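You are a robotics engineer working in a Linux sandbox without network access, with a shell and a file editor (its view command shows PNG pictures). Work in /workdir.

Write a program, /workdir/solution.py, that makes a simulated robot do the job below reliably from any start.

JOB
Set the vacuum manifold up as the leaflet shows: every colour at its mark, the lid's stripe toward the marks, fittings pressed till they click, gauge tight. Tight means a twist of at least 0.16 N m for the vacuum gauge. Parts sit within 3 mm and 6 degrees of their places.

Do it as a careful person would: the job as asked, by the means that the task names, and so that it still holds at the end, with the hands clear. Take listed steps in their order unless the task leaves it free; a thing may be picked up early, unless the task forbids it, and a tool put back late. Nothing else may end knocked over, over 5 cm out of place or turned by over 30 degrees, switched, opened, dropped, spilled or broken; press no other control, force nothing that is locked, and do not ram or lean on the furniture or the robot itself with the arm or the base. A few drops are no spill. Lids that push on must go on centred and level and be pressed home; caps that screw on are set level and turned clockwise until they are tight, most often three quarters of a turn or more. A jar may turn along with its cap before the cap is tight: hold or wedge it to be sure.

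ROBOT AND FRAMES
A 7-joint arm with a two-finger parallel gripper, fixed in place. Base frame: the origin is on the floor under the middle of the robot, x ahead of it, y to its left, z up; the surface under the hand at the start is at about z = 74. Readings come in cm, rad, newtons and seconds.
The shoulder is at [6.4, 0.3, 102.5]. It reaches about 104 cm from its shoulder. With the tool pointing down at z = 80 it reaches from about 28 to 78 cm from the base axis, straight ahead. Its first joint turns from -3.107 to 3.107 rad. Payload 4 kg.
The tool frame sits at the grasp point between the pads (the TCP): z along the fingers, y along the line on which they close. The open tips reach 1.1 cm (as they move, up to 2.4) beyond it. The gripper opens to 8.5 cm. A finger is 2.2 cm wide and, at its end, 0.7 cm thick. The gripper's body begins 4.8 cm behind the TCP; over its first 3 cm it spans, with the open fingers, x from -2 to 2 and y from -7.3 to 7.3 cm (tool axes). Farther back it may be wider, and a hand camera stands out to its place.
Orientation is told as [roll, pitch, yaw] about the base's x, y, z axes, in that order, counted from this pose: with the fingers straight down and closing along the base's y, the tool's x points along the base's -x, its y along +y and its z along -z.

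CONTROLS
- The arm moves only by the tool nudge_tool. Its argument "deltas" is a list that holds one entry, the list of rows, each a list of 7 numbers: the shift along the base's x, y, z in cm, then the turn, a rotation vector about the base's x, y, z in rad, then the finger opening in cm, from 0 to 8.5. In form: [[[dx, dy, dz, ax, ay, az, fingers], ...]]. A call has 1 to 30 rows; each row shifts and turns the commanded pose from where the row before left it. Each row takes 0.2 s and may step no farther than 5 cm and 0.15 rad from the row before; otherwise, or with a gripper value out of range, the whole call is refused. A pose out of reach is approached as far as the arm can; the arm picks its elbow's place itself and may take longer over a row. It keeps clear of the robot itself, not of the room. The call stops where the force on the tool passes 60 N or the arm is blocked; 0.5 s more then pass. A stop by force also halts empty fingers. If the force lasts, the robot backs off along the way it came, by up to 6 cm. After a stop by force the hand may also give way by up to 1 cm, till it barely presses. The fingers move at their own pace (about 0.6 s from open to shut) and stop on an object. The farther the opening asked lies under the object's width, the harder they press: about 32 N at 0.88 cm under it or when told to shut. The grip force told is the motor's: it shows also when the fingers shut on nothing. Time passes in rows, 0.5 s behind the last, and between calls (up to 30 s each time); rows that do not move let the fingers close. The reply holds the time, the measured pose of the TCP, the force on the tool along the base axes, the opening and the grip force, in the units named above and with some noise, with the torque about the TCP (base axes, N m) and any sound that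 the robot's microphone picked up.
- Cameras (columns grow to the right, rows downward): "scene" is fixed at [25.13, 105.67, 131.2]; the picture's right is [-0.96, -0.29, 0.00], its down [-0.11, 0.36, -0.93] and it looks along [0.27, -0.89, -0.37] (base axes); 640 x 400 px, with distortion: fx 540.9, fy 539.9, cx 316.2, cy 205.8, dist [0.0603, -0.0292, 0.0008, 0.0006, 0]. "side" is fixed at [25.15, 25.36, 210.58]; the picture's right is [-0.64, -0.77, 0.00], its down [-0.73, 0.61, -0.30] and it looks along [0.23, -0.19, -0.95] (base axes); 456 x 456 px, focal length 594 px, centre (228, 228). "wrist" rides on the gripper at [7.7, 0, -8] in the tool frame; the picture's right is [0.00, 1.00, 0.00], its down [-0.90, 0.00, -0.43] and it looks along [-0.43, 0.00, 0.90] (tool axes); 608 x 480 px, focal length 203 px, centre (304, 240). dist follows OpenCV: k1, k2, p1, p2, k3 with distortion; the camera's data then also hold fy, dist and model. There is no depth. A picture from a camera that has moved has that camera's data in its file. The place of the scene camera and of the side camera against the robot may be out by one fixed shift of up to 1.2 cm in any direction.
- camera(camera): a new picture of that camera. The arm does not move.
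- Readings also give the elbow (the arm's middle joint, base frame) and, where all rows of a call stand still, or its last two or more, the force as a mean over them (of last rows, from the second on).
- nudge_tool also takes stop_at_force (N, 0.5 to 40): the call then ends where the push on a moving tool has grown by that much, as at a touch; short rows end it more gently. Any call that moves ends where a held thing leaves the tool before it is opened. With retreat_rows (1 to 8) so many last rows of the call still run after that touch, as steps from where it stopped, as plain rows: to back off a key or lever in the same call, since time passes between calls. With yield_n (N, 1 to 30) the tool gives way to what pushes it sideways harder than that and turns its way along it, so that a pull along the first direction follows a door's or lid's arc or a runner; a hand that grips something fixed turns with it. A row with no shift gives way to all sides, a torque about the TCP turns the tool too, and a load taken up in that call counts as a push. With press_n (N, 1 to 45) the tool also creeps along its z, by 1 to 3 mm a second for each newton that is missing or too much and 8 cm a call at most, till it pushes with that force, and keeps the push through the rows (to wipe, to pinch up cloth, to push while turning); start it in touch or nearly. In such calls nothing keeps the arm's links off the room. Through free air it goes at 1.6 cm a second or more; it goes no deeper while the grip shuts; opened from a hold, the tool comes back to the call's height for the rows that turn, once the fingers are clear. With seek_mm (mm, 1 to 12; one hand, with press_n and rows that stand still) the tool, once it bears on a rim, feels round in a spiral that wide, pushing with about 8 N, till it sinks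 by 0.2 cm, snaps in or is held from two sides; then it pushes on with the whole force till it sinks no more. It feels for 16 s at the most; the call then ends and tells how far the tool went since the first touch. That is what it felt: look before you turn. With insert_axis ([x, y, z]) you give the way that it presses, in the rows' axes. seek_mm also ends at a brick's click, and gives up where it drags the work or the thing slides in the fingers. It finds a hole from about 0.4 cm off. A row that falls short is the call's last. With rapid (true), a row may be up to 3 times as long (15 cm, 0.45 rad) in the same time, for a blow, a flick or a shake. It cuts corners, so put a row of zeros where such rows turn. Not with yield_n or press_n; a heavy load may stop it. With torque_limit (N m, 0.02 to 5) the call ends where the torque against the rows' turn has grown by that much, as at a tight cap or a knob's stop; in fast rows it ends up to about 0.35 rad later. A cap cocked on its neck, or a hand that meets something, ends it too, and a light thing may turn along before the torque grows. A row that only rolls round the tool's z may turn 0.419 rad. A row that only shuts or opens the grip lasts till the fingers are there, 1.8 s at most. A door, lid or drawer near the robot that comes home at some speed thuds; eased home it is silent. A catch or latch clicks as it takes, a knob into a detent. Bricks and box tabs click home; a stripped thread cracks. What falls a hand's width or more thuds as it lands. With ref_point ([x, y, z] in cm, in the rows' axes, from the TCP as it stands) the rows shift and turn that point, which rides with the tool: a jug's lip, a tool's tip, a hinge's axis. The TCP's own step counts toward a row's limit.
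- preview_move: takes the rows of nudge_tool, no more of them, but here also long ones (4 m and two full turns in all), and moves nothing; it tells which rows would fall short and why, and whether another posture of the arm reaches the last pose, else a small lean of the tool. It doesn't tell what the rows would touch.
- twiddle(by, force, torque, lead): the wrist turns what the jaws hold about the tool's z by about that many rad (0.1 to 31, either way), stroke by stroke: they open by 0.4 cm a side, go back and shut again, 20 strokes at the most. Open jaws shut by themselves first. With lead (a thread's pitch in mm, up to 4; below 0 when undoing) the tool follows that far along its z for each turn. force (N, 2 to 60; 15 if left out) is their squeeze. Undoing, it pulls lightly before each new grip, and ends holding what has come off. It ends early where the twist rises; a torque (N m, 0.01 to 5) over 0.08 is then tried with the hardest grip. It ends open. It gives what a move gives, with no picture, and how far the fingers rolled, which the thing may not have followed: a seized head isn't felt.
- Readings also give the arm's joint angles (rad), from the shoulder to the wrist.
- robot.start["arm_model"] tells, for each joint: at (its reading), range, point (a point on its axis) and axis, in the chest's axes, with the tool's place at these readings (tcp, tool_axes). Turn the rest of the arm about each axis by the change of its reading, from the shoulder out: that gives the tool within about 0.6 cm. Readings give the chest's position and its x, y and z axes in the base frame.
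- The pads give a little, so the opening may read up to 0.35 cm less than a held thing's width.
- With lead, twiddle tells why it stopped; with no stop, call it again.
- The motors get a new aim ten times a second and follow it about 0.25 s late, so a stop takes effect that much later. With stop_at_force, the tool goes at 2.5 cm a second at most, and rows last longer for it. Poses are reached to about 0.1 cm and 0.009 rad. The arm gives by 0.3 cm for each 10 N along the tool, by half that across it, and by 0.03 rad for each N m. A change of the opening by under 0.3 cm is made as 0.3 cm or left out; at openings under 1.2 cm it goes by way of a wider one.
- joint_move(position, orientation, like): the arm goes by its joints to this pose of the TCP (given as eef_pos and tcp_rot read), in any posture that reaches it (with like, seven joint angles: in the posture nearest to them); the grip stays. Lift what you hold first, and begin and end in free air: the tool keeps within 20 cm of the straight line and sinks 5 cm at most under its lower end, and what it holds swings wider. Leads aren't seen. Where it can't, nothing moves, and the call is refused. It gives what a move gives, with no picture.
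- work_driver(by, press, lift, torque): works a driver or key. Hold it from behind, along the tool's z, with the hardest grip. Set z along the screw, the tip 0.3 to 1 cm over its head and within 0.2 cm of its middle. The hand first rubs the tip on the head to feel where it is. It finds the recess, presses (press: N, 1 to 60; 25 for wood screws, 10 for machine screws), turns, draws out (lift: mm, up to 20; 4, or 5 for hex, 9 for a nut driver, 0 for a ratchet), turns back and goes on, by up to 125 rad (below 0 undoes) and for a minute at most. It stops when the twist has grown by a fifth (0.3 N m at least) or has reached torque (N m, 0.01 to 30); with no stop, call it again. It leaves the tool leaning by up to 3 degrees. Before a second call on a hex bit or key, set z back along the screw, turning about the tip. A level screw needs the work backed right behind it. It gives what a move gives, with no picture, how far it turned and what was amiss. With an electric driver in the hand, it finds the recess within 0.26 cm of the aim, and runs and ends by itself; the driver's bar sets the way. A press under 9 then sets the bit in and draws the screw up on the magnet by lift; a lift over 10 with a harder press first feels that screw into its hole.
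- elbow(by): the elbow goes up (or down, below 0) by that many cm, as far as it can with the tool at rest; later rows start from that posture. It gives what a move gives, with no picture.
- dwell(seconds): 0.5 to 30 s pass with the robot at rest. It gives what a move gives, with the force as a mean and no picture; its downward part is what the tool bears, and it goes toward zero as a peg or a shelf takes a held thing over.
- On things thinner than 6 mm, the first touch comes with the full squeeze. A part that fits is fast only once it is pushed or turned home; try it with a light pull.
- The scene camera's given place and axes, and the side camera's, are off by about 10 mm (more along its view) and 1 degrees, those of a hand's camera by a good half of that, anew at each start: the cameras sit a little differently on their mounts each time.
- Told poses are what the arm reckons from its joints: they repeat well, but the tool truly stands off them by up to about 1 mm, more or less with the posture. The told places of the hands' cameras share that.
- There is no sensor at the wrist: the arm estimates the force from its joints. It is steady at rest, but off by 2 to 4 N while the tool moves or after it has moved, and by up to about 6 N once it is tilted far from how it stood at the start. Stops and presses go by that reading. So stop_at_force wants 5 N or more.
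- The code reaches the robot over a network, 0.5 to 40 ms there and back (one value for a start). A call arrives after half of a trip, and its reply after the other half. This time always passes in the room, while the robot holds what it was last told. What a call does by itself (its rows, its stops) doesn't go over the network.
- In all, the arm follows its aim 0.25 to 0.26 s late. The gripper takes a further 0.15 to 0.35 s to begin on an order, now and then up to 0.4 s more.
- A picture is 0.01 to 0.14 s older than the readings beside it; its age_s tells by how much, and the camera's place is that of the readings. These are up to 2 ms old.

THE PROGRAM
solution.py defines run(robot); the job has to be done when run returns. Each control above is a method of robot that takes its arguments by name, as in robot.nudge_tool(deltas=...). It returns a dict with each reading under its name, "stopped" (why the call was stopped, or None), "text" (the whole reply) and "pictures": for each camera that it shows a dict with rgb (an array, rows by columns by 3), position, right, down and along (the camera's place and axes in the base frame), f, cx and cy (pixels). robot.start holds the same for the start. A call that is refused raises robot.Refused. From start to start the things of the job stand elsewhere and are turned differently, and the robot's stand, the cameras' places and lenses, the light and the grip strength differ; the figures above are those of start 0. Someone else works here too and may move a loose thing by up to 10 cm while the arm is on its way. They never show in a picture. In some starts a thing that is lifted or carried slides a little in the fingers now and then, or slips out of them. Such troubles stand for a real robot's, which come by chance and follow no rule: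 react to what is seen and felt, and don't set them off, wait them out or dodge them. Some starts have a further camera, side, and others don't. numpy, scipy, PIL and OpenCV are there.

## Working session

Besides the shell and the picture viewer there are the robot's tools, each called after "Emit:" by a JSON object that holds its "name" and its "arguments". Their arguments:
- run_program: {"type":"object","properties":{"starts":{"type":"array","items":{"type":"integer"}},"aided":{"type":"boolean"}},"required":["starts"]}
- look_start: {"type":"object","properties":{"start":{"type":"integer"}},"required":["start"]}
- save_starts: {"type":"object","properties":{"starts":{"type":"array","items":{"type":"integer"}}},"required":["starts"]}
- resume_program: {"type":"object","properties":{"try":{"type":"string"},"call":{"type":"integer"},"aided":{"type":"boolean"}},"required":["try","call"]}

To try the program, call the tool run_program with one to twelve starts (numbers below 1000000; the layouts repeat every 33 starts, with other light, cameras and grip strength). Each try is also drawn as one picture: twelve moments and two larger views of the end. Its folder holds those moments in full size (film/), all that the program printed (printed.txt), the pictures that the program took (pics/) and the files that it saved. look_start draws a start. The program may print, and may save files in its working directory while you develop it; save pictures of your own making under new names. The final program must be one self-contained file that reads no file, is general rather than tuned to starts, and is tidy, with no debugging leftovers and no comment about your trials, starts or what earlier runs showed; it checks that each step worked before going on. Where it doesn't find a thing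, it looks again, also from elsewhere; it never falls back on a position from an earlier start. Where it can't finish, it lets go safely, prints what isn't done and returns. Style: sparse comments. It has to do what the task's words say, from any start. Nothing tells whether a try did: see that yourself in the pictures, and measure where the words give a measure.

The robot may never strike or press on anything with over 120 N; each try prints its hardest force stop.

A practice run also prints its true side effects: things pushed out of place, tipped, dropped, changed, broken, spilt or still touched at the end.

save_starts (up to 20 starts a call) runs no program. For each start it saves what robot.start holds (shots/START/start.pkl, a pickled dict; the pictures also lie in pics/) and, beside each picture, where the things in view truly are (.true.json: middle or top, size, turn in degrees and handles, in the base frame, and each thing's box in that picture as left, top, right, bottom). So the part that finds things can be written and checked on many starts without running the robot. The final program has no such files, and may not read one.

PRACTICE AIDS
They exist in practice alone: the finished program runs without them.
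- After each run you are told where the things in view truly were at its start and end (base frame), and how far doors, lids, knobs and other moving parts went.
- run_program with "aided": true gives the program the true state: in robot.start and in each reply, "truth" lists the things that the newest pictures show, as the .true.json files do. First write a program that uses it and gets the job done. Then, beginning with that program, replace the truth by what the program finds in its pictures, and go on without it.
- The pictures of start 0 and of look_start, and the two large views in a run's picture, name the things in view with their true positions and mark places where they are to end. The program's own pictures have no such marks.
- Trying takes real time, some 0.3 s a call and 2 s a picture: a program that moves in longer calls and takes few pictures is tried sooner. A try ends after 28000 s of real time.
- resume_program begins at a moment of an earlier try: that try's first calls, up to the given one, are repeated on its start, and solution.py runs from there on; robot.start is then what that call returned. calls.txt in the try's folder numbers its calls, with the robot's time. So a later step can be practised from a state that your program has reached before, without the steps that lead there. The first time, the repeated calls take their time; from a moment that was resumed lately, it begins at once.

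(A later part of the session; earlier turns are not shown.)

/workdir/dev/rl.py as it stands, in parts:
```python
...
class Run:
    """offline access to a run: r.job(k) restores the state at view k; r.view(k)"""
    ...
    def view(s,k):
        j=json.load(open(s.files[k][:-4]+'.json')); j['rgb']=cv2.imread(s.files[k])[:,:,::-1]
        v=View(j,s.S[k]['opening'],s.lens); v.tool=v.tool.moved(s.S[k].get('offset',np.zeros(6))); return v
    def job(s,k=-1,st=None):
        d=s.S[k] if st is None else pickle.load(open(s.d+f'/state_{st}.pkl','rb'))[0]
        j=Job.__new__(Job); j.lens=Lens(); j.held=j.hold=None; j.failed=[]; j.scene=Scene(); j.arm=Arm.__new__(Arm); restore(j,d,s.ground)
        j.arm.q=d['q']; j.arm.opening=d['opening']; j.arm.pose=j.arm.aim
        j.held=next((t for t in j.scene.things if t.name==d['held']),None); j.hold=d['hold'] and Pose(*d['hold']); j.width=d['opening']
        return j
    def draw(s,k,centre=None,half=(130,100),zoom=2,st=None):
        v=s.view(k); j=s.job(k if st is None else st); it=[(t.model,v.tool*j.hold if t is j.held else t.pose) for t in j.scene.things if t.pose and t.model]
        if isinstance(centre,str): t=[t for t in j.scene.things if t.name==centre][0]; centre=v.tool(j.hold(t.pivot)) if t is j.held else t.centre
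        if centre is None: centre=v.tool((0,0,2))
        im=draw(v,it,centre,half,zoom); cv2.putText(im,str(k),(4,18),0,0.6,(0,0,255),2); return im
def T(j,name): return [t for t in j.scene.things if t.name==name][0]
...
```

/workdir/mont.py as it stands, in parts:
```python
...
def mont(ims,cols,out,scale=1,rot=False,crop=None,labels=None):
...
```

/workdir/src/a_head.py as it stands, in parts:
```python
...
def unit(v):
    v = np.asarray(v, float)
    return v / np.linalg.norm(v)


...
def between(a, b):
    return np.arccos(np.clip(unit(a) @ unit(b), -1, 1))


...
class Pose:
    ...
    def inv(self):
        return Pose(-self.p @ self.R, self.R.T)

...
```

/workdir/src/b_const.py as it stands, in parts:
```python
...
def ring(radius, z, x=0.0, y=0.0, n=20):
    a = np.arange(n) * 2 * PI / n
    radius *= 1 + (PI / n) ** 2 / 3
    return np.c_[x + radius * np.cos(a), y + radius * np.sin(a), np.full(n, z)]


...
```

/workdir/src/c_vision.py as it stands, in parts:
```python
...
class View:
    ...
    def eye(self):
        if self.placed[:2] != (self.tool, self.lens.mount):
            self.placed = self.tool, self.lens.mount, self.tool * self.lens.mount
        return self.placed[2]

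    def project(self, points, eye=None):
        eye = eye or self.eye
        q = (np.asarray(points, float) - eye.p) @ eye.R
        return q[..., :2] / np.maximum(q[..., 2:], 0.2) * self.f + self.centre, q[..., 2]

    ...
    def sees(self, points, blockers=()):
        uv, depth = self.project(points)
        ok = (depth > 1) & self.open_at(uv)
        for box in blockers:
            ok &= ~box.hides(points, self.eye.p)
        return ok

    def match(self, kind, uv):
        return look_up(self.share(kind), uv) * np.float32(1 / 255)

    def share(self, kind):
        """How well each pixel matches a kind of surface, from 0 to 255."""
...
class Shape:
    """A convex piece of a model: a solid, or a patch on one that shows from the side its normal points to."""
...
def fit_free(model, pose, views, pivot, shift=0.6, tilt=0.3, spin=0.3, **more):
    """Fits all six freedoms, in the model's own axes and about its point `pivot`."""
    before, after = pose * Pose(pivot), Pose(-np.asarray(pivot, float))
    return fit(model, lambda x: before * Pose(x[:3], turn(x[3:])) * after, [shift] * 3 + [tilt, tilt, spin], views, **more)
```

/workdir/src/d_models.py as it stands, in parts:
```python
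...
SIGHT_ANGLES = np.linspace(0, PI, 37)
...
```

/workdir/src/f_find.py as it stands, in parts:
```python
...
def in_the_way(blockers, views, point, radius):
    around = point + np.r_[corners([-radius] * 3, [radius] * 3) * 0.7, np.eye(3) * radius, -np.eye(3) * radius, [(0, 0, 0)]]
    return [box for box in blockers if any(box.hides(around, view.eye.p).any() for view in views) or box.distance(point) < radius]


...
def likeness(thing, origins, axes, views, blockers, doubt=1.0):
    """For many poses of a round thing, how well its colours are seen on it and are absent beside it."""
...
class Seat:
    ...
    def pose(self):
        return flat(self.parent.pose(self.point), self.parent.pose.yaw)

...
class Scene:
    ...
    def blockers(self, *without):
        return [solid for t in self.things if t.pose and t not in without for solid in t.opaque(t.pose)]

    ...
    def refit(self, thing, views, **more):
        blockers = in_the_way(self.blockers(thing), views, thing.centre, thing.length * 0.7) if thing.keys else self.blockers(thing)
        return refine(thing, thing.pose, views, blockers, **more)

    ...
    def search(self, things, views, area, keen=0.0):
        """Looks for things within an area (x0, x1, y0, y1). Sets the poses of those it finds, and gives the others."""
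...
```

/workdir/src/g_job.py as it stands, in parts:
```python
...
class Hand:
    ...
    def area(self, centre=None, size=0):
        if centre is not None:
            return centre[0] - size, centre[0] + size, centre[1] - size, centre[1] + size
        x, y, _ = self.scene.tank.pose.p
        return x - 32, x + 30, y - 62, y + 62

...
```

```bash
cd /workdir; sed 's/  */ /g' runs/029_start7/log.txt | awk '$1>=991 && $1<=1200' | grep -v "sight tank\|refit parts"| awk '/look [0-9]*$/{printf "L%s ",$4; next} {print}' | cut -c1-200
```

```text
L142  991 1627 refit blue stopcock 0.46 226 [ 0.14 0.06 -0.2 ]
 991 1627 at [64.15 -1.08 85.2 ] [ 0. -0. 1.] yaw -171.3 merit 0.46 seat [63.82 -1.27 85.56]
 991 1627 MARK blue stopcock True real 1316
 991 1627 green column trouble 0.2
L143 L144  995 1631 refit green column 0.66 344 [ 0.06 -0.11 -0.07]
 995 1631 at [53.96 -3.91 74.5 ] [-0.87 -0.49 0.04] yaw 119.0 merit 0.66 seat [63.25 5.31 87.93]
 995 1631 grip cost 0.72 open 2.60 lean 63 [ 0.24 -1.51 5.39] axis [-0.42 -0. -0.91] tried 1
L145  999 1638 last look 0.74 131, all 0.63 [ 0.03 0.04 -0.13]
1002 1641 at grip [ 0.01 -0.02 -0.02] [-0.2 -1.5 -0.1] None
1003 1642 shut 1.43 of 1.50 34.9 [-0.1 -1.8 0.2] None
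L146 1006 1644 hold firm 0.36 44 [ 0.02 -0.04 -0. 0. 0. -0. 0. ] slid 0.37 [ 0.14 -0.03 0.11 0. 0.22 -0. 0. ]
L147 1008 1650 hold firm 0.11 44 [ 0. -0.01 -0. 0. 0. -0. 0. ] slid 0.19 [ 0.06 -0.01 -0.03 0. 0.04 -0. 0. ]
1008 1650 sight parts tray 0.68 604 [0.16 0.07 0.1 ]
1008 1650 hover error [ 0.37 0.13 -1.09 -0. -0.04 -0. ]
L148 1010 1652 hold firm 0.14 49 [ 0. -0. -0. -0. 0. 0. 0.] slid 0.15 [-0.01 -0. -0. 0. 0.01 -0. 0. ]
1010 1652 sight parts tray 0.69 595 [-0.01 -0.03 0.07]
1010 1652 hover error [-0.02 -0.16 -0. -0. 0. -0. ]
1012 1653 over [0.04 0.06 3.48] tilt [-0.1 -0.1] F [ 0.1 -0.8 -1.8]
1013 1656 lowered [0.04 0.01 1.43] tilt [-0. 0.1] F [-1.6 -0.8 0.4] False
1015 1658 down [0.01 0. 0.36] tilt [-0. -0.] F [-1.7 0.1 1.1] True
1019 1662 green column trouble 0.4
L149 L150 1024 1667 refit green column 0.21 193 [-0.39 0.12 -0.38]
1024 1667 refit purple column 0.58 292 [-0.08 -0.05 0.06]
1024 1667 searched ['green column'] missing ['green column']
L151 L152 L153 L154 L155 L156 L157 L158 L159 L160 L161 L162 L163 L164 1052 1699 tank 0.67 [-0.04 0.03 -0. ]
L165 L166 L167 L168 L169 L170 L171 L172 L173 L174 L175 L176 L177 L178 1080 1741 tank 0.68 [-0.06 -0.06 -0. ]
L179 L180 L181 L182 L183 L184 L185 L186 L187 L188 L189 L190 L191 L192 1108 1783 tank 0.67 [-0.06 0.02 -0. ]
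L193 L194 L195 L196 L197 L198 L199 L200 L201 L202 L203 L204 L205 L206 1136 1819 tank 0.74 [-0.07 0.04 0. ]
1136 1819 SETBACK not found
1138 1828 blue column trouble 0.2
L207 L208 1142 1833 refit blue column 0.64 360 [ 0.03 -0.07 -0.07]
1142 1833 searched ['green column'] missing ['green column']
1142 1833 at [55.54 40.68 76.09] [-0.5 0.85 -0.19] yaw 36.6 merit 0.64 seat [63.82 -1.27 87.93]
1142 1833 grip cost 1.19 open 2.60 lean 33 [ 0.93 -1.63 5.28] axis [ 0.93 0. -0.37] tried 1
L209 1146 1841 last look 0.76 103, all 0.56 [-0.03 -0.08 -0.06]
1149 1845 at grip [ 0.01 -0.04 -0.09] [-2.1 -0.2 -0.5] None
1150 1846 shut 1.43 of 1.50 34.9 [-2.3 -0.5 -0.2] None
L210 1153 1848 hold firm 0.58 47 [-0.06 -0.03 0.01 0. 0. 0. -0. ] slid 0.43 [-0.25 -0.02 -0.03 -0. -0.12 -0. 0. ]
L211 1155 1854 hold firm 0.59 46 [-0.05 -0.01 0.01 0. 0. 0. 0. ] slid 0.62 [-0.03 -0.01 0.07 -0. 0.01 -0. 0. ]
1155 1854 sight parts tray 0.65 205 [ 0.1 0.05 -0.03]
1155 1854 hover error [-0.22 -0.62 -1.01 -0. 0. 0. ]
L212 1157 1855 hold firm 0.55 46 [-0. 0.01 0. -0. 0. -0. 0. ] slid 0.59 [ 0.02 0.01 0.05 0. 0.01 -0. 0. ]
1157 1855 sight parts tray 0.55 211 [-0.04 0.02 -0.08]
1157 1855 hover error [-0.25 0.38 -0.18 0. 0.01 -0. ]
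L213 1159 1856 hold firm 0.55 46 [ 0. 0. 0. -0. 0. -0. 0.] slid 0.59 [0.03 0. 0.06 0. 0.01 0. 0. ]
1159 1856 sight parts tray 0.54 215 [-0.02 -0.07 -0.01]
1159 1856 hover error [-0.11 0.28 -0.16 0.01 0.01 -0. ]
1161 1858 over [ 0.01 -0.15 3.65] tilt [-0.1 0.3] F [-0.1 -1.2 11. ]
1162 1859 lowered [-0.01 -0.04 3.65] tilt [0. 0.2] F [ 1.3 -0.2 0.1] True
1163 1876 push 6 {'seek_mm': 2.0} {'stopped': None, 'the tool went since the first touch': [0.04, -0.01, -0.02]}
1163 1876 sought [-0.05 0.04 3.62] tilt [ 0.5 -0.1] F [-1. 1.7 5.9]
L214 1165 1876 hold firm 0.57 46 [ 0.01 -0.01 0. -0. 0. -0. 0. ] slid 0.59 [ 0.02 -0.01 0.05 -0. 0.01 -0. 0. ]
1165 1876 sight parts tray 0.54 226 [0. 0.11 0.06]
1165 1876 hover error [ 0.12 0.18 -0.14 -0. -0.01 -0. ]
L215 1167 1877 hold firm 0.57 46 [ 0. 0. 0. -0. 0. -0. 0.] slid 0.61 [ 0.03 0. 0.07 0. 0.01 -0. 0. ]
1167 1877 sight parts tray 0.51 219 [ 0.03 0.06 -0.03]
1167 1877 hover error [-0.05 0.07 -0.12 0. -0. 0. ]
1169 1879 over [0.06 0.04 3.63] tilt [-0.2 -0.1] F [1. 1.1 8.5]
1170 1880 lowered [0.07 0.02 3.65] tilt [-0.1 0.2] F [ 1.7 -1.2 1.2] True
1171 1897 push 6 {'seek_mm': 2.5} {'stopped': None, 'the tool went since the first touch': [0.14, 0.15, -0.02]}
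1171 1897 sought [0.17 0.21 3.6 ] tilt [ 0.1 -0. ] F [-1.2 1.1 5.4]
L216 1173 1898 hold firm 0.57 46 [ 0. 0. 0. -0. 0. -0. 0.] slid 0.60 [ 0.02 0. 0.06 -0. 0.01 -0. 0. ]
1173 1898 sight parts tray 0.51 215 [-0.04 0.07 -0.01]
1173 1898 hover error [-0.34 -0.06 -0.12 0. -0. 0. ]
L217 1175 1899 hold firm 0.57 46 [ 0. -0.01 0. -0. 0. -0. 0. ] slid 0.61 [ 0.02 -0. 0.06 -0. 0.01 -0. 0. ]
1175 1899 sight parts tray 0.49 231 [ 0.04 0.04 -0.01]
1175 1899 hover error [ 0.05 -0. -0.1 -0. 0. -0. ]
1177 1900 over [-0.02 0.02 3.59] tilt [0. 0.3] F [-0.1 -0.1 5.6]
1178 1902 lowered [-0.03 -0.03 3.61] tilt [0.2 0.2] F [0.9 0. 0.6] True
1179 1918 push 6 {'seek_mm': 3.0} {'stopped': None, 'the tool went since the first touch': [-0.09, -0.2, 0.0]}
1179 1918 sought [-0.06 -0.19 3.62] tilt [0. 0.4] F [1.9 0.4 4. ]
L218 1181 1919 hold firm 0.59 47 [ 0.01 -0. 0. -0. 0. -0. 0. ] slid 0.60 [ 0.02 0. 0.05 -0. 0. -0. 0. ]
1181 1919 sight parts tray 0.52 240 [-0.03 0.17 0.01]
1181 1919 hover error [ 0.09 0.33 -0.14 0. -0. 0. ]
L219 1183 1920 hold firm 0.59 47 [-0. 0. 0. -0. 0. -0. 0.] slid 0.59 [ 0.01 0. 0.05 -0. 0. -0. 0. ]
1183 1920 sight parts tray 0.50 233 [0.03 0.02 0.03]
1183 1920 hover error [ 0.03 0.07 -0.12 0. 0. -0. ]
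1185 1922 over [0.08 0. 3.58] tilt [-0.1 -0.1] F [ 0.6 -2.1 6.6]
1186 1923 lowered [0.14 0.03 3.63] tilt [ 0. -0.1] F [ 1.6 -2.5 1.1] True
1187 1940 push 6 {'seek_mm': 3.5} {'stopped': None, 'the tool went since the first touch': [-0.01, 0.08, -0.01]}
1187 1940 sought [-0.02 0.06 3.58] tilt [ 0.1 -0.2] F [1.4 0.9 6.2]
1188 1940 SETBACK it does not go in
1198 1955 yellow column trouble 0.2
```

```bash
cd /workdir/dev; python3 - <<'E'
from rl import *
r=Run('029_start7')
ims=[r.draw(k,None,(110,80),2,st) for k,st in ((71,72),(72,73),(74,74))]
ims+=[r.draw(k,None,(110,80),2,st) for k,st in ((146,147),(148,148))]+[r.draw(149,'green column',(110,80),2)]
ims+=[r.draw(k,None,(110,80),2,st) for k,st in ((211,212),(213,214))]+[r.draw(150,'green column',(110,80),2)]
mont(ims,3,'/workdir/v/a.png')
for k in (71,74,213): j=r.job(k); print(k,j.arm.aim.p,j.arm.aim.R[:,2],r.view(k).eye.p, T(j,'parts tray').pose.inv()(j.arm.aim.p))
E
```

```text
71 [61.64  0.74 90.53] [ 0.7   0.49 -0.52] [52.75 -5.62 88.4 ] [ 11.05 -29.73  16.53]
74 [61.25  0.76 90.56] [ 0.69  0.48 -0.55] [52.38 -5.6  88.79] [ 10.65 -29.71  16.56]
213 [56.83 22.7  84.15] [ 0.79 -0.47 -0.38] [53.32 25.18 94.32] [ 6.02 -7.86 10.17]
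```

View /workdir/v/a.png

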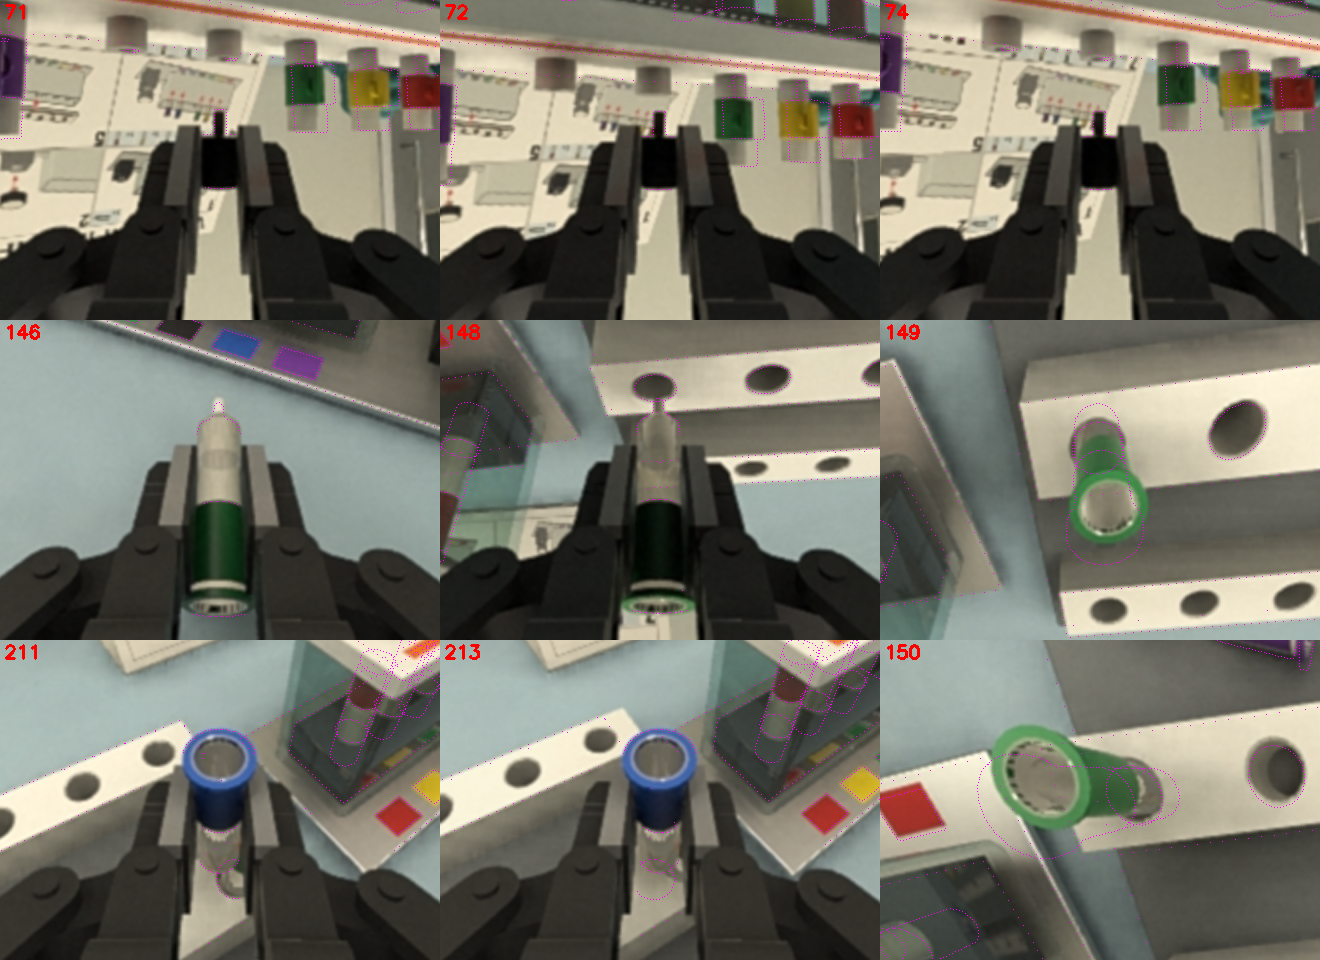

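```bash
cd /workdir/dev; cat > t1.py <<'E'
from rl import *
lib.log=log; lib.VERBOSE=1
r=Run('029_start7'); j=r.job(150); sc=j.scene; t=T(j,'green column')
V=[r.view(149),r.view(150)]
print(t.pose.p,t.pose.R[:,2])
res=sc.refit(t,V,reaches=(8,5,3,2,1.5)); print(res.score,res.edge,res.like,res.pose.p,res.pose.R[:,2])
res2=sc.refit(t,V,reaches=(16,12,8,5,3,2,1.5)); print(res2.score,res2.edge,res2.like,res2.pose.p,res2.pose.R[:,2])
c=t.centre; print(sc.search([t],V,j.area(c,12)))
ims=[]
for v in V:
    ims+= [draw(v,[],c,(55,55),3),draw(v,[(t.model,res.pose)],c,(55,55),3),draw(v,[(t.model,res2.pose)],c,(55,55),3)]
    w=copy(v); w.rgb=np.dstack([v.share('green'),v.share('pale'),v.share('dark')])/255.; ims.append(draw(w,[],c,(55,55),3))
mont(ims,4,'/workdir/v/a.png')
E
python3 t1.py
```

```text
[58.82 22.09 75.75] [-0. -0.  1.]
0.210159850319462 0.2568496534135656 0.6601850410727013 [58.42 22.21 75.37] [-0.  0.  1.]
0.3779292294962224 0.4022781607425812 0.7242689282097321 [58.76 21.92 75.37] [-0.06  0.05  1.  ]
FITS green [[]]
[<lib.Column object at 0x7f5d53a59450>]
```

View /workdir/v/a.png

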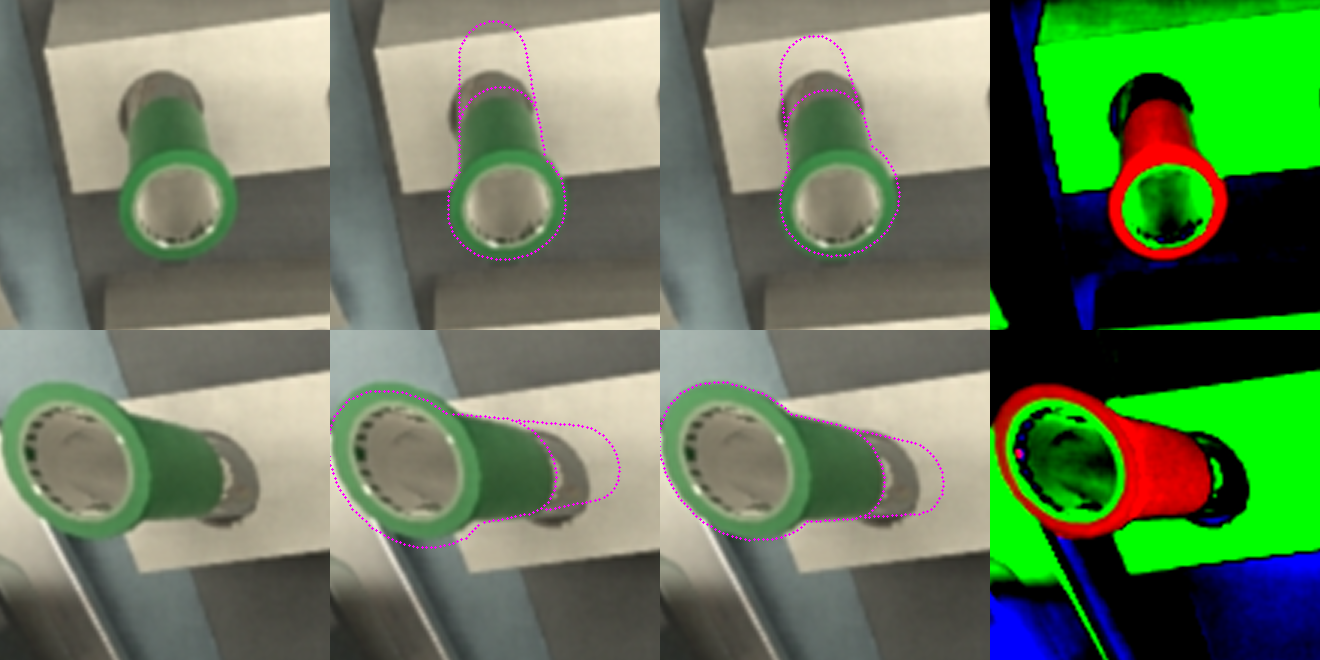

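```bash
cd /workdir/dev; cat > t1.py <<'E'
from rl import *
lib.log=log
r=Run('029_start7'); j=r.job(150); sc=j.scene; t=T(j,'green column')
V=[r.view(149),r.view(150)]
t.model=t.model+[Shape(ring(0.72,7.0),'pale',normal=Z,on=4)]
bl=in_the_way(sc.blockers(t),V,t.centre,5)
p=t.pose
for k in range(3):
    f=fit_free(t.model,p,V,t.pivot,spin=1e-4,reaches=(16,12,8,5,3,2,1.5) if k==0 else (5,3,2,1.5),blockers=bl); p=f.pose
    print(f.score,f.count,p.p,p.R[:,2],likeness(t,p.p[None],p.R[None,:,2],V,bl,0.05))
ims=[]
for v in V:
    im=draw(v,[(t.model,p)],t.centre,(55,55),6,bl); c=v.project(t.centre)[0]
    ax=p.R[:,2]; ray=v.eye.p-p(t.pivot); side=unit(np.cross(ax,ray)); ang=int(round(between(ax,ray)/SIGHT_ANGLES[1])); fr=np.stack([np.cross(side,ax),side,ax])
    for kind,wanted,local,w in t.samples:
        P=p.p+local@fr; seen=v.sees(P,bl)*w[ang]; uv=v.project(P)[0]; sh=v.match(kind,uv)
        for u,s,wa,h in zip(uv,seen,wanted,sh):
            if s>0.05: cv2.circle(im,tuple(((u-c+55)*6).astype(int)),int(3+8*s),(0,255,0) if (h>0.5)==wa else (0,0,255),2 if kind=='pale' else -1)
    ims.append(im)
mont(ims,2,'/workdir/v/a.png')
E
python3 t1.py
```

```text
0.47382348807879815 291 [58.77 21.88 75.36] [-0.07  0.05  1.  ] [0.72]
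0.47299797925167614 291 [58.76 21.88 75.36] [-0.06  0.05  1.  ] [0.72]
0.47394449890327456 291 [58.76 21.88 75.36] [-0.07  0.05  1.  ] [0.72]
```

View /workdir/v/a.png

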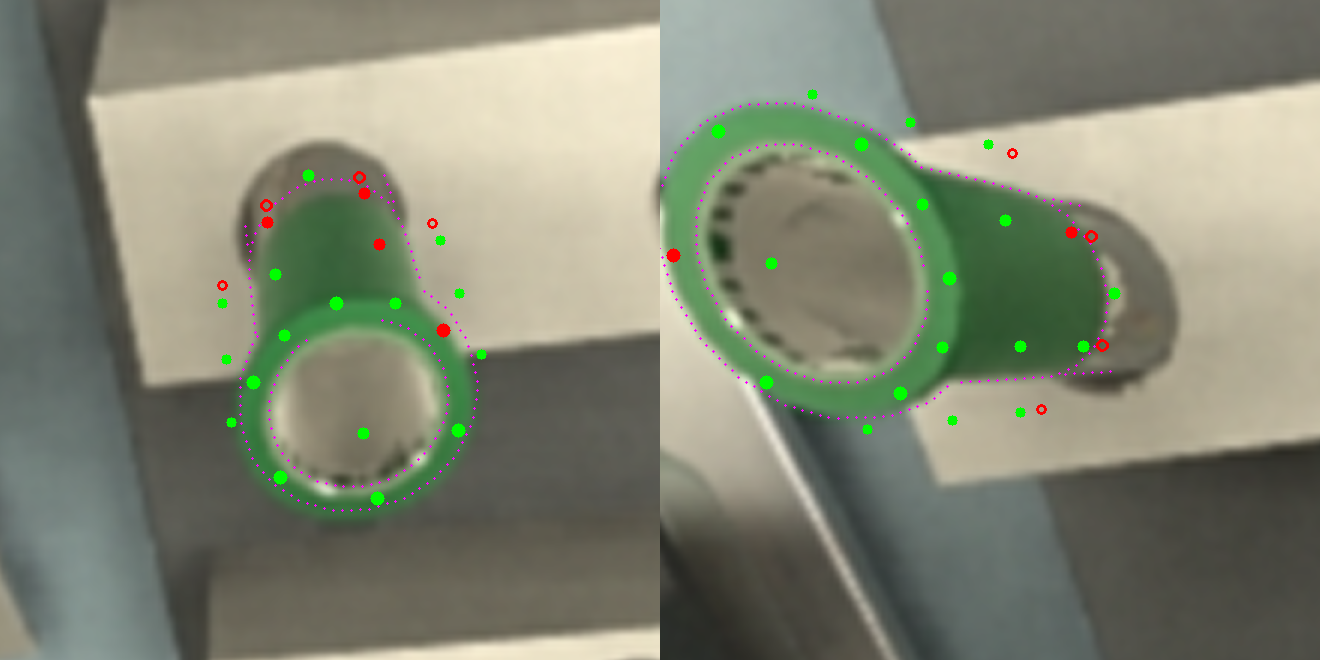

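```bash
cd /workdir; sed 's/  */ /g' runs/029_start7/log.txt | awk '$1>=1503 && $1<=1760' | grep -v "sight tank\|refit parts\|hover err\|sight lid\|sight parts\|  push\| push "| awk '/look [0-9]*$/{printf "L%s ",$4; next} {print}' | sed -E 's/ F \[.*\]//; s/hold firm ([0-9.]+) [0-9]+ \[[^]]*\]/hold \1/' | cut -c1-170
```

```text
1503 2525 blue column trouble 1.6
L282 L283 1508 2528 refit blue column 0.51 162 [ 0.04 -0.12 -0.58]
1508 2528 searched ['green column'] missing ['green column']
1508 2528 at [58.81 29.07 75.39] [-0. -0. 1.] yaw -135.2 merit 0.51 seat [64.05 -1.19 87.92]
1508 2528 grip cost 0.00 open 3.00 lean 0 [0. 0. 7.84] axis [ 0. 0. -1.] tried 1
L284 1512 2534 last look 0.00 51, all 0.27 [-0.03 -0.01 0.03]
1512 2534 SETBACK it has been moved
1514 2537 yellow column trouble 1.4
L285 L286 1519 2546 refit yellow column 0.60 388 [ 0. -0.04 0.05]
1519 2546 searched ['green column'] missing ['green column']
1519 2546 at [47.64 32.52 75.92] [0.02 1. 0.01] yaw -1.1 merit 0.60 seat [63.23 8.68 87.92]
1519 2546 grip cost 2.50 open 8.09 lean 0 [-0.01 -0.99 3.52] axis [ 0. 1. -0.01] tried 1
L287 1523 2563 last look 0.81 126, all 0.67 [-0.02 0.04 -0.14]
1526 2566 at grip [ 0.01 -0.04 0.03] [-0.6 -1.9 -0.7] None
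1527 2568 shut 7.01 of 6.99 35.6 [-0.3 -1.9 -0.5] None
1537 2589 yellow column trouble 1.6
L288 L289 1542 2595 refit yellow column 0.72 343 [-0.03 -0.06 0.12]
1542 2595 searched ['green column'] missing ['green column']
1542 2595 at [53.17 -9.26 74.63] [-0.71 0.71 0.04] yaw 45.0 merit 0.72 seat [63.23 8.68 87.92]
1542 2595 grip cost 0.72 open 2.60 lean 63 [-0.02 -1.4 5.45] axis [-0.42 -0. -0.91] tried 1
L290 1546 2603 last look 0.71 123, all 0.56 [-0. 0.01 -0.01]
1549 2606 at grip [-0.01 0. -0.01] [ 1.1 -0.3 -0.2] None
1550 2607 shut 1.43 of 1.50 34.1 [ 1.6 -0.5 -0.1] None
L291 1553 2609 hold 0.41 slid 0.49 [ 0.16 -0.02 0.07 0. 0.22 0. -0. ]
L292 1556 2622 hold 0.23 slid 0.34 [ 0.05 0.01 0.17 -0. 0.07 0. 0. ]
L293 1558 2623 hold 0.31 slid 0.34 [-0.02 -0.01 0.09 0. 0. 0. 0. ]
1560 2624 over [-0. -0.07 3.47] tilt [0. 0.1]
1561 2627 lowered [-0.04 -0.03 1.39] tilt [0. 0.] False
1563 2630 down [ 0.01 -0.03 0.31] tilt [0. 0.1] True
1567 2634 yellow column trouble 1.8
L294 L295 1572 2638 refit yellow column 0.75 205 [-0.28 -0.03 -0.3 ]
1572 2638 searched ['green column'] missing ['green column']
1572 2638 at [58.91 37.54 75.39] [-0.09 -0.04 1. ] yaw -90.1 merit 0.75 seat [63.23 8.68 87.92]
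1572 2638 grip cost 0.00 open 3.00 lean 6 [0. 0. 7.84] axis [ 0. 0. -1.] tried 1
L296 1576 2646 last look 0.59 53, all 0.65 [-0. 0. -0.02]
1579 2649 at grip [0.03 0.01 0.01] [-1.4 -1.8 0.5] None
1580 2650 shut 1.80 of 1.90 35.1 [-1.5 -1.7 0.7] None
L297 1583 2652 hold 0.36 slid 0.31 [ 0.03 -0.02 0.03 0. -0.23 0. -0. ]
L298 1585 2658 hold 0.56 slid 0.58 [ 0.04 -0.03 0.1 -0.01 -0.01 0. -0. ]
1585 2658 sight yellow stopcock 0.44 38 [ 0.01 -0.23 0.03]
L299 1587 2660 hold 0.53 slid 0.55 [ 0.02 -0.01 0.1 -0. -0. -0. 0. ]
1587 2660 sight yellow stopcock 0.17 24 [ 0.01 -0.24 0.05]
1589 2661 over [-0.07 -0.02 1.19] tilt [-0.4 0.2]
1590 2663 tap [-0.06 -0. 0.69] tilt [-0.4 0.2] True
1593 2667 tap [ 0.08 -0.04 0.71] tilt [-0.4 0.2] True
1596 2672 tap [0.02 0.12 0.7 ] tilt [-0.3 0.3] True
1599 2676 tap [-0.05 -0.19 0.7 ] tilt [-0.4 0.2] True
1602 2680 tap [-0.14 0.09 0.69] tilt [-0.4 0.3] True
1605 2684 tap [0.25 0.06 0.72] tilt [-0.4 0.2] True
1608 2688 tap [-0.14 -0.13 0.73] tilt [-0.3 0.3] True
1611 2693 tap [ 0.22 -0.17 -0.1 ] tilt [-0.4 0.2] False
1612 2695 pressed 15 [ 0.19 -0.18 -0.1 ] tilt [-0.6 0.3]
1613 2697 pressed 24 [ 0.04 -0.21 -0.1 ] tilt [-1. 0.3]
1614 2699 pressed 30 [-0.12 -0.28 -0.13] tilt [-1.5 0.1]
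1615 2701 pressed 36 [-0.28 -0.36 -0.15] tilt [-2. 0.]
1616 2703 pressed 44 [-0.31 -0.29 -1.15] tilt [-2.1 0.1]
1617 2705 eased [ 0.36 -0.15 -1.16] tilt [-0.3 0.3]
1618 2706 HEARD thud
1621 2709 yellow column trouble 2.0
L300 L301 1626 2714 refit yellow column 0.00 190 [-0.15 0.34 -0.33]
1626 2714 searched ['yellow column', 'green column'] missing ['yellow column', 'green column']
L302 L303 L304 L305 L306 L307 L308 L309 L310 L311 L312 L313 L314 L315 1654 2746 tank 0.71 [ 0. 0.03 -0. ]
L316 L317 1658 2756 refit red column 0.66 324 [ 0.05 -0.07 -0.18]
1658 2756 refit yellow column 0.64 437 [ 0.01 -0.03 -0.07]
1658 2756 searched ['green column'] missing ['green column']
1658 2756 at [55.91 22.45 75.97] [ 0.13 -0.99 -0.06] yaw 8.2 merit 0.64 seat [63.05 9.11 87.92]
1658 2756 grip cost 3.04 open 8.11 lean 7 [-0.36 1.13 3.49] axis [-0.01 1. 0.03] tried 1
L318 1662 2780 last look 0.54 81, all 0.60 [-0. 0.01 0. ]
1665 2783 at grip [-0.02 -0.07 -0.01] [-1.3 -1.1 -0.1] None
1666 2784 shut 7.04 of 7.01 34.9 [-1.9 -0.9 -0.2] None
1675 2798 yellow column trouble 2.2
L319 L320 1680 2803 refit yellow column 0.70 340 [-0. 0.02 -0.02]
1680 2803 searched ['green column'] missing ['green column']
1680 2803 at [48.95 -1.67 74.83] [ 0.25 -0.97 -0.01] yaw 14.5 merit 0.70 seat [63.05 9.11 87.92]
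1680 2803 grip cost 0.74 open 2.60 lean 65 [-0.26 1.38 5.45] axis [-0.42 0. -0.91] tried 1
L321 1684 2811 last look 0.67 116, all 0.58 [-0.01 0.01 -0.04]
1687 2814 at grip [ 0.01 -0. 0.03] [-0.7 -2. -0.1] None
1688 2815 shut 1.43 of 1.50 34.9 [-0.9 -2.3 -0.2] None
L322 1691 2817 hold 0.39 slid 0.47 [ 0.22 -0. 0.11 -0. 0.22 0. -0. ]
L323 1693 2823 hold 0.26 slid 0.22 [ 0.12 0.02 -0.07 -0. 0.09 0. -0. ]
1694 2825 SETBACK stopped in row 7: the force on the tool passed its limit at 60 N (the readings are from after the stop); the commanded pose is now the measured one
1698 2829 red column trouble 1.6
L324 L325 1704 2850 refit red column 0.67 369 [-0. 0.01 0.08]
1704 2850 searched ['yellow column', 'green column'] missing ['yellow column', 'green column']
1704 2850 at [52.68 24.14 75.94] [ 0.04 -1. -0.05] yaw 2.4 merit 0.67 seat [62.76 12.39 87.92]
1704 2850 grip cost 3.24 open 8.12 lean 7 [-0.1 0.98 3.61] axis [-0.26 -0.97 0.01] tried 1
L326 1708 2873 last look 0.67 87, all 0.63 [-0.01 -0.02 -0.04]
1711 2876 at grip [ 0.08 -0.05 0.05] [-1.5 -1.9 -1.2] None
1712 2878 shut 6.97 of 7.02 34.9 [-1.6 -1.8 -1.2] None
1721 2890 red column trouble 1.8
L327 L328 1729 2909 refit red column 0.65 392 [-0.23 0.03 -0.03]
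1729 2909 searched ['yellow column', 'green column'] missing ['yellow column', 'green column']
1729 2909 at [51.95 -2.04 74.71] [-0.49 -0.87 0.02] yaw -29.0 merit 0.65 seat [62.76 12.39 87.92]
1729 2909 grip cost 0.73 open 2.60 lean 64 [0.07 1.4 5.45] axis [-0.42 -0. -0.91] tried 1
L329 1733 2917 last look 0.76 132, all 0.66 [-0. -0. -0.02]
1733 2917 SETBACK it has been moved
1735 2919 blue column trouble 2.8
L330 L331 1740 2926 refit blue column 0.55 207 [0.03 0.01 0.01]
1740 2926 searched ['yellow column', 'green column'] missing ['yellow column']
1740 2926 at [58.77 29.1 75.42] [-0. 0. 1.] yaw -0.1 merit 0.55 seat [63.93 -0.75 87.92]
1740 2926 grip cost 0.00 open 3.00 lean 0 [0. 0. 7.84] axis [ 0. 0. -1.] tried 1
L332 1744 2932 last look 0.00 51, all 0.26 [-0. -0. 0.]
1744 2932 SETBACK it has been moved
1746 2934 green column trouble 2.6
L333 L334 1751 2939 refit green column 0.70 216 [ 0.04 0.14 -0.08]
1751 2939 searched ['yellow column'] missing ['yellow column']
1751 2939 at [58.67 20.69 75.36] [0.09 0.07 0.99] yaw -0.5 merit 0.70 seat [63.34 5.82 87.92]
1751 2939 grip cost 0.00 open 3.00 lean 6 [0. 0. 7.84] axis [ 0. 0. -1.] tried 1
L335 1755 2946 last look 0.00 50, all 0.35 [-0.01 -0.02 0.01]
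1755 2946 SETBACK it has been moved
1757 2948 green column trouble 3.8
L336 
```

```bash
cd /workdir/dev; sed 's/  */ /g' ../runs/029_start7/log.txt | awk '($1>=1583 && $1<=1589) || ($1>=1691 && $1<=1694)' | cut -c1-150; grep -E "^169[2-8] " ../runs/029_start7/replies.txt | cut -c1-330; python3 - <<'E'
from rl import *
r=Run('029_start7')
ims=[r.draw(k,None,(110,100),2,st) for k,st in ((297,297),(298,299),(299,299),(322,322),(323,323),(284,284))]
mont(ims,3,'/workdir/v/a.png')
E
```

```text
1583 2652 look 297
1583 2652 hold firm 0.36 66 [ 0.01 -0.01 0. 0. 0. 0. -0. ] slid 0.31 [ 0.03 -0.02 0.03 0. -0.23 0. -0. ]
1585 2658 look 298
1585 2658 hold firm 0.56 66 [ 0.03 -0.03 0. -0.01 -0.01 0. -0. ] slid 0.58 [ 0.04 -0.03 0.1 -0.01 -0.01 0. -0. ]
1585 2658 sight tank 0.90 217 [-0.01 -0.11 0. ]
1585 2658 sight lid 0.72 261 [-0.1 0.41 0.34]
1585 2658 sight yellow stopcock 0.44 38 [ 0.01 -0.23 0.03]
1585 2658 hover error [-0.04 0.27 -1.14 -0. 0.01 -0. ]
1587 2660 look 299
1587 2660 hold firm 0.53 67 [ 0.02 -0.01 0. -0. -0.01 -0. 0. ] slid 0.55 [ 0.02 -0.01 0.1 -0. -0. -0. 0. ]
1587 2660 sight tank 0.90 217 [-0.03 0.03 0.02]
1587 2660 sight lid 0.72 242 [-0. 0.1 -0.03]
1587 2660 sight yellow stopcock 0.17 24 [ 0.01 -0.24 0.05]
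1587 2660 hover error [-0.06 0.17 0.02 0. 0.01 -0. ]
1589 2661 over [-0.07 -0.02 1.19] tilt [-0.4 0.2] F [-1. -0.6 -0.1]
1691 2817 look 322
1691 2817 hold firm 0.39 45 [ 0.04 -0.01 -0. -0. 0. 0. 0. ] slid 0.47 [ 0.22 -0. 0.11 -0. 0.22 0. -0. ]
1693 2823 look 323
1693 2823 hold firm 0.26 47 [ 0.04 -0.01 0. 0. 0. -0. 0. ] slid 0.22 [ 0.12 0.02 -0.07 -0. 0.09 0. -0. ]
1693 2823 sight parts tray 0.67 626 [-0.02 0.03 0.1 ]
1693 2823 hover error [-0.55 -0.53 -3.47 -0.01 0.04 0. ]
1694 2825 SETBACK stopped in row 7: the force on the tool passed its limit at 60 N (the readings are from after the stop); the commanded pose is now t
1692 nudge_tool {} 25 clock: 2823.0 | eef_pos: [57.78, 20.91, 87.82] | tcp_rot: [0.005, -0.476, 0.171] | force: [-3.9, -1.4, 35.7] | torque: [0.2, -0.55, 0.12] | opening: 1.43 | gripper_force: 34.9 | joint angles: [-0.26, 0.916, -1.216, 1.859, 1.501, 0.983, 1.709] | elbow: [37.7, -9.41, 128.6] | joints allow a turn about the too
1693 camera {'camera': 'wrist'} 0 taken
1694 nudge_tool {} 7 clock: 2824.8 | eef_pos: [56.8, 20.48, 84.23] | tcp_rot: [-0.002, -0.428, 0.187] | force: [-4.2, -2.4, 1.6] | torque: [0.35, -0.2, 0.09] | opening: 1.52 | gripper_force: 27.8 | joint angles: [-0.25, 0.974, -1.183, 1.881, 1.534, 0.974, 1.695] | elbow: [39.2, -9.39, 126.61] | joints allow a turn about the tool
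1695 nudge_tool {} 1 clock: 2825.6 | eef_pos: [56.94, 20.4, 87.13] | tcp_rot: [-0.002, -0.428, 0.183] | force: [-1.7, -1.9, -2.6] | torque: [0.24, -0.25, 0.03] | opening: 1.52 | gripper_force: 28.3 | joint angles: [-0.271, 0.925, -1.223, 1.85, 1.447, 0.997, 1.768] | elbow: [37.81, -9.79, 128.3] | joints allow a turn about the to
1696 nudge_tool {} 17 clock: 2827.2 | eef_pos: [54.63, 10.41, 84.18] | tcp_rot: [0.283, 0.101, -0.314] | force: [-1.9, -1.7, -0.9] | torque: [0.29, -0.18, -0.15] | opening: 0.0 | gripper_force: 28.4 | joint angles: [-0.627, 1.147, -1.349, 1.637, 0.944, 1.115, 1.97] | elbow: [36.19, -23.21, 120.3] | joints allow a turn about the 
1697 nudge_tool {} 1 clock: 2828.3 | eef_pos: [54.6, 10.43, 84.17] | tcp_rot: [0.281, 0.101, -0.314] | force: [-2.3, -0.9, 0.0] | mean force: [-2.09, -0.74, -0.33] | torque: [0.25, -0.19, 0.02] | opening: 0.59 | gripper_force: 0.0 | joint angles: [-0.627, 1.147, -1.349, 1.637, 0.944, 1.115, 1.969] | elbow: [36.31, -23.2, 120.29]
1698 nudge_tool {} 2 clock: 2829.4 | eef_pos: [54.58, 10.41, 91.2] | tcp_rot: [0.281, 0.099, -0.314] | force: [-2.6, -0.6, -1.0] | torque: [0.18, -0.34, -0.13] | opening: 0.59 | gripper_force: 0.0 | joint angles: [-0.637, 1.049, -1.428, 1.56, 0.833, 1.236, 2.009] | elbow: [34.4, -22.4, 124.01] | joints allow a turn about the too
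```

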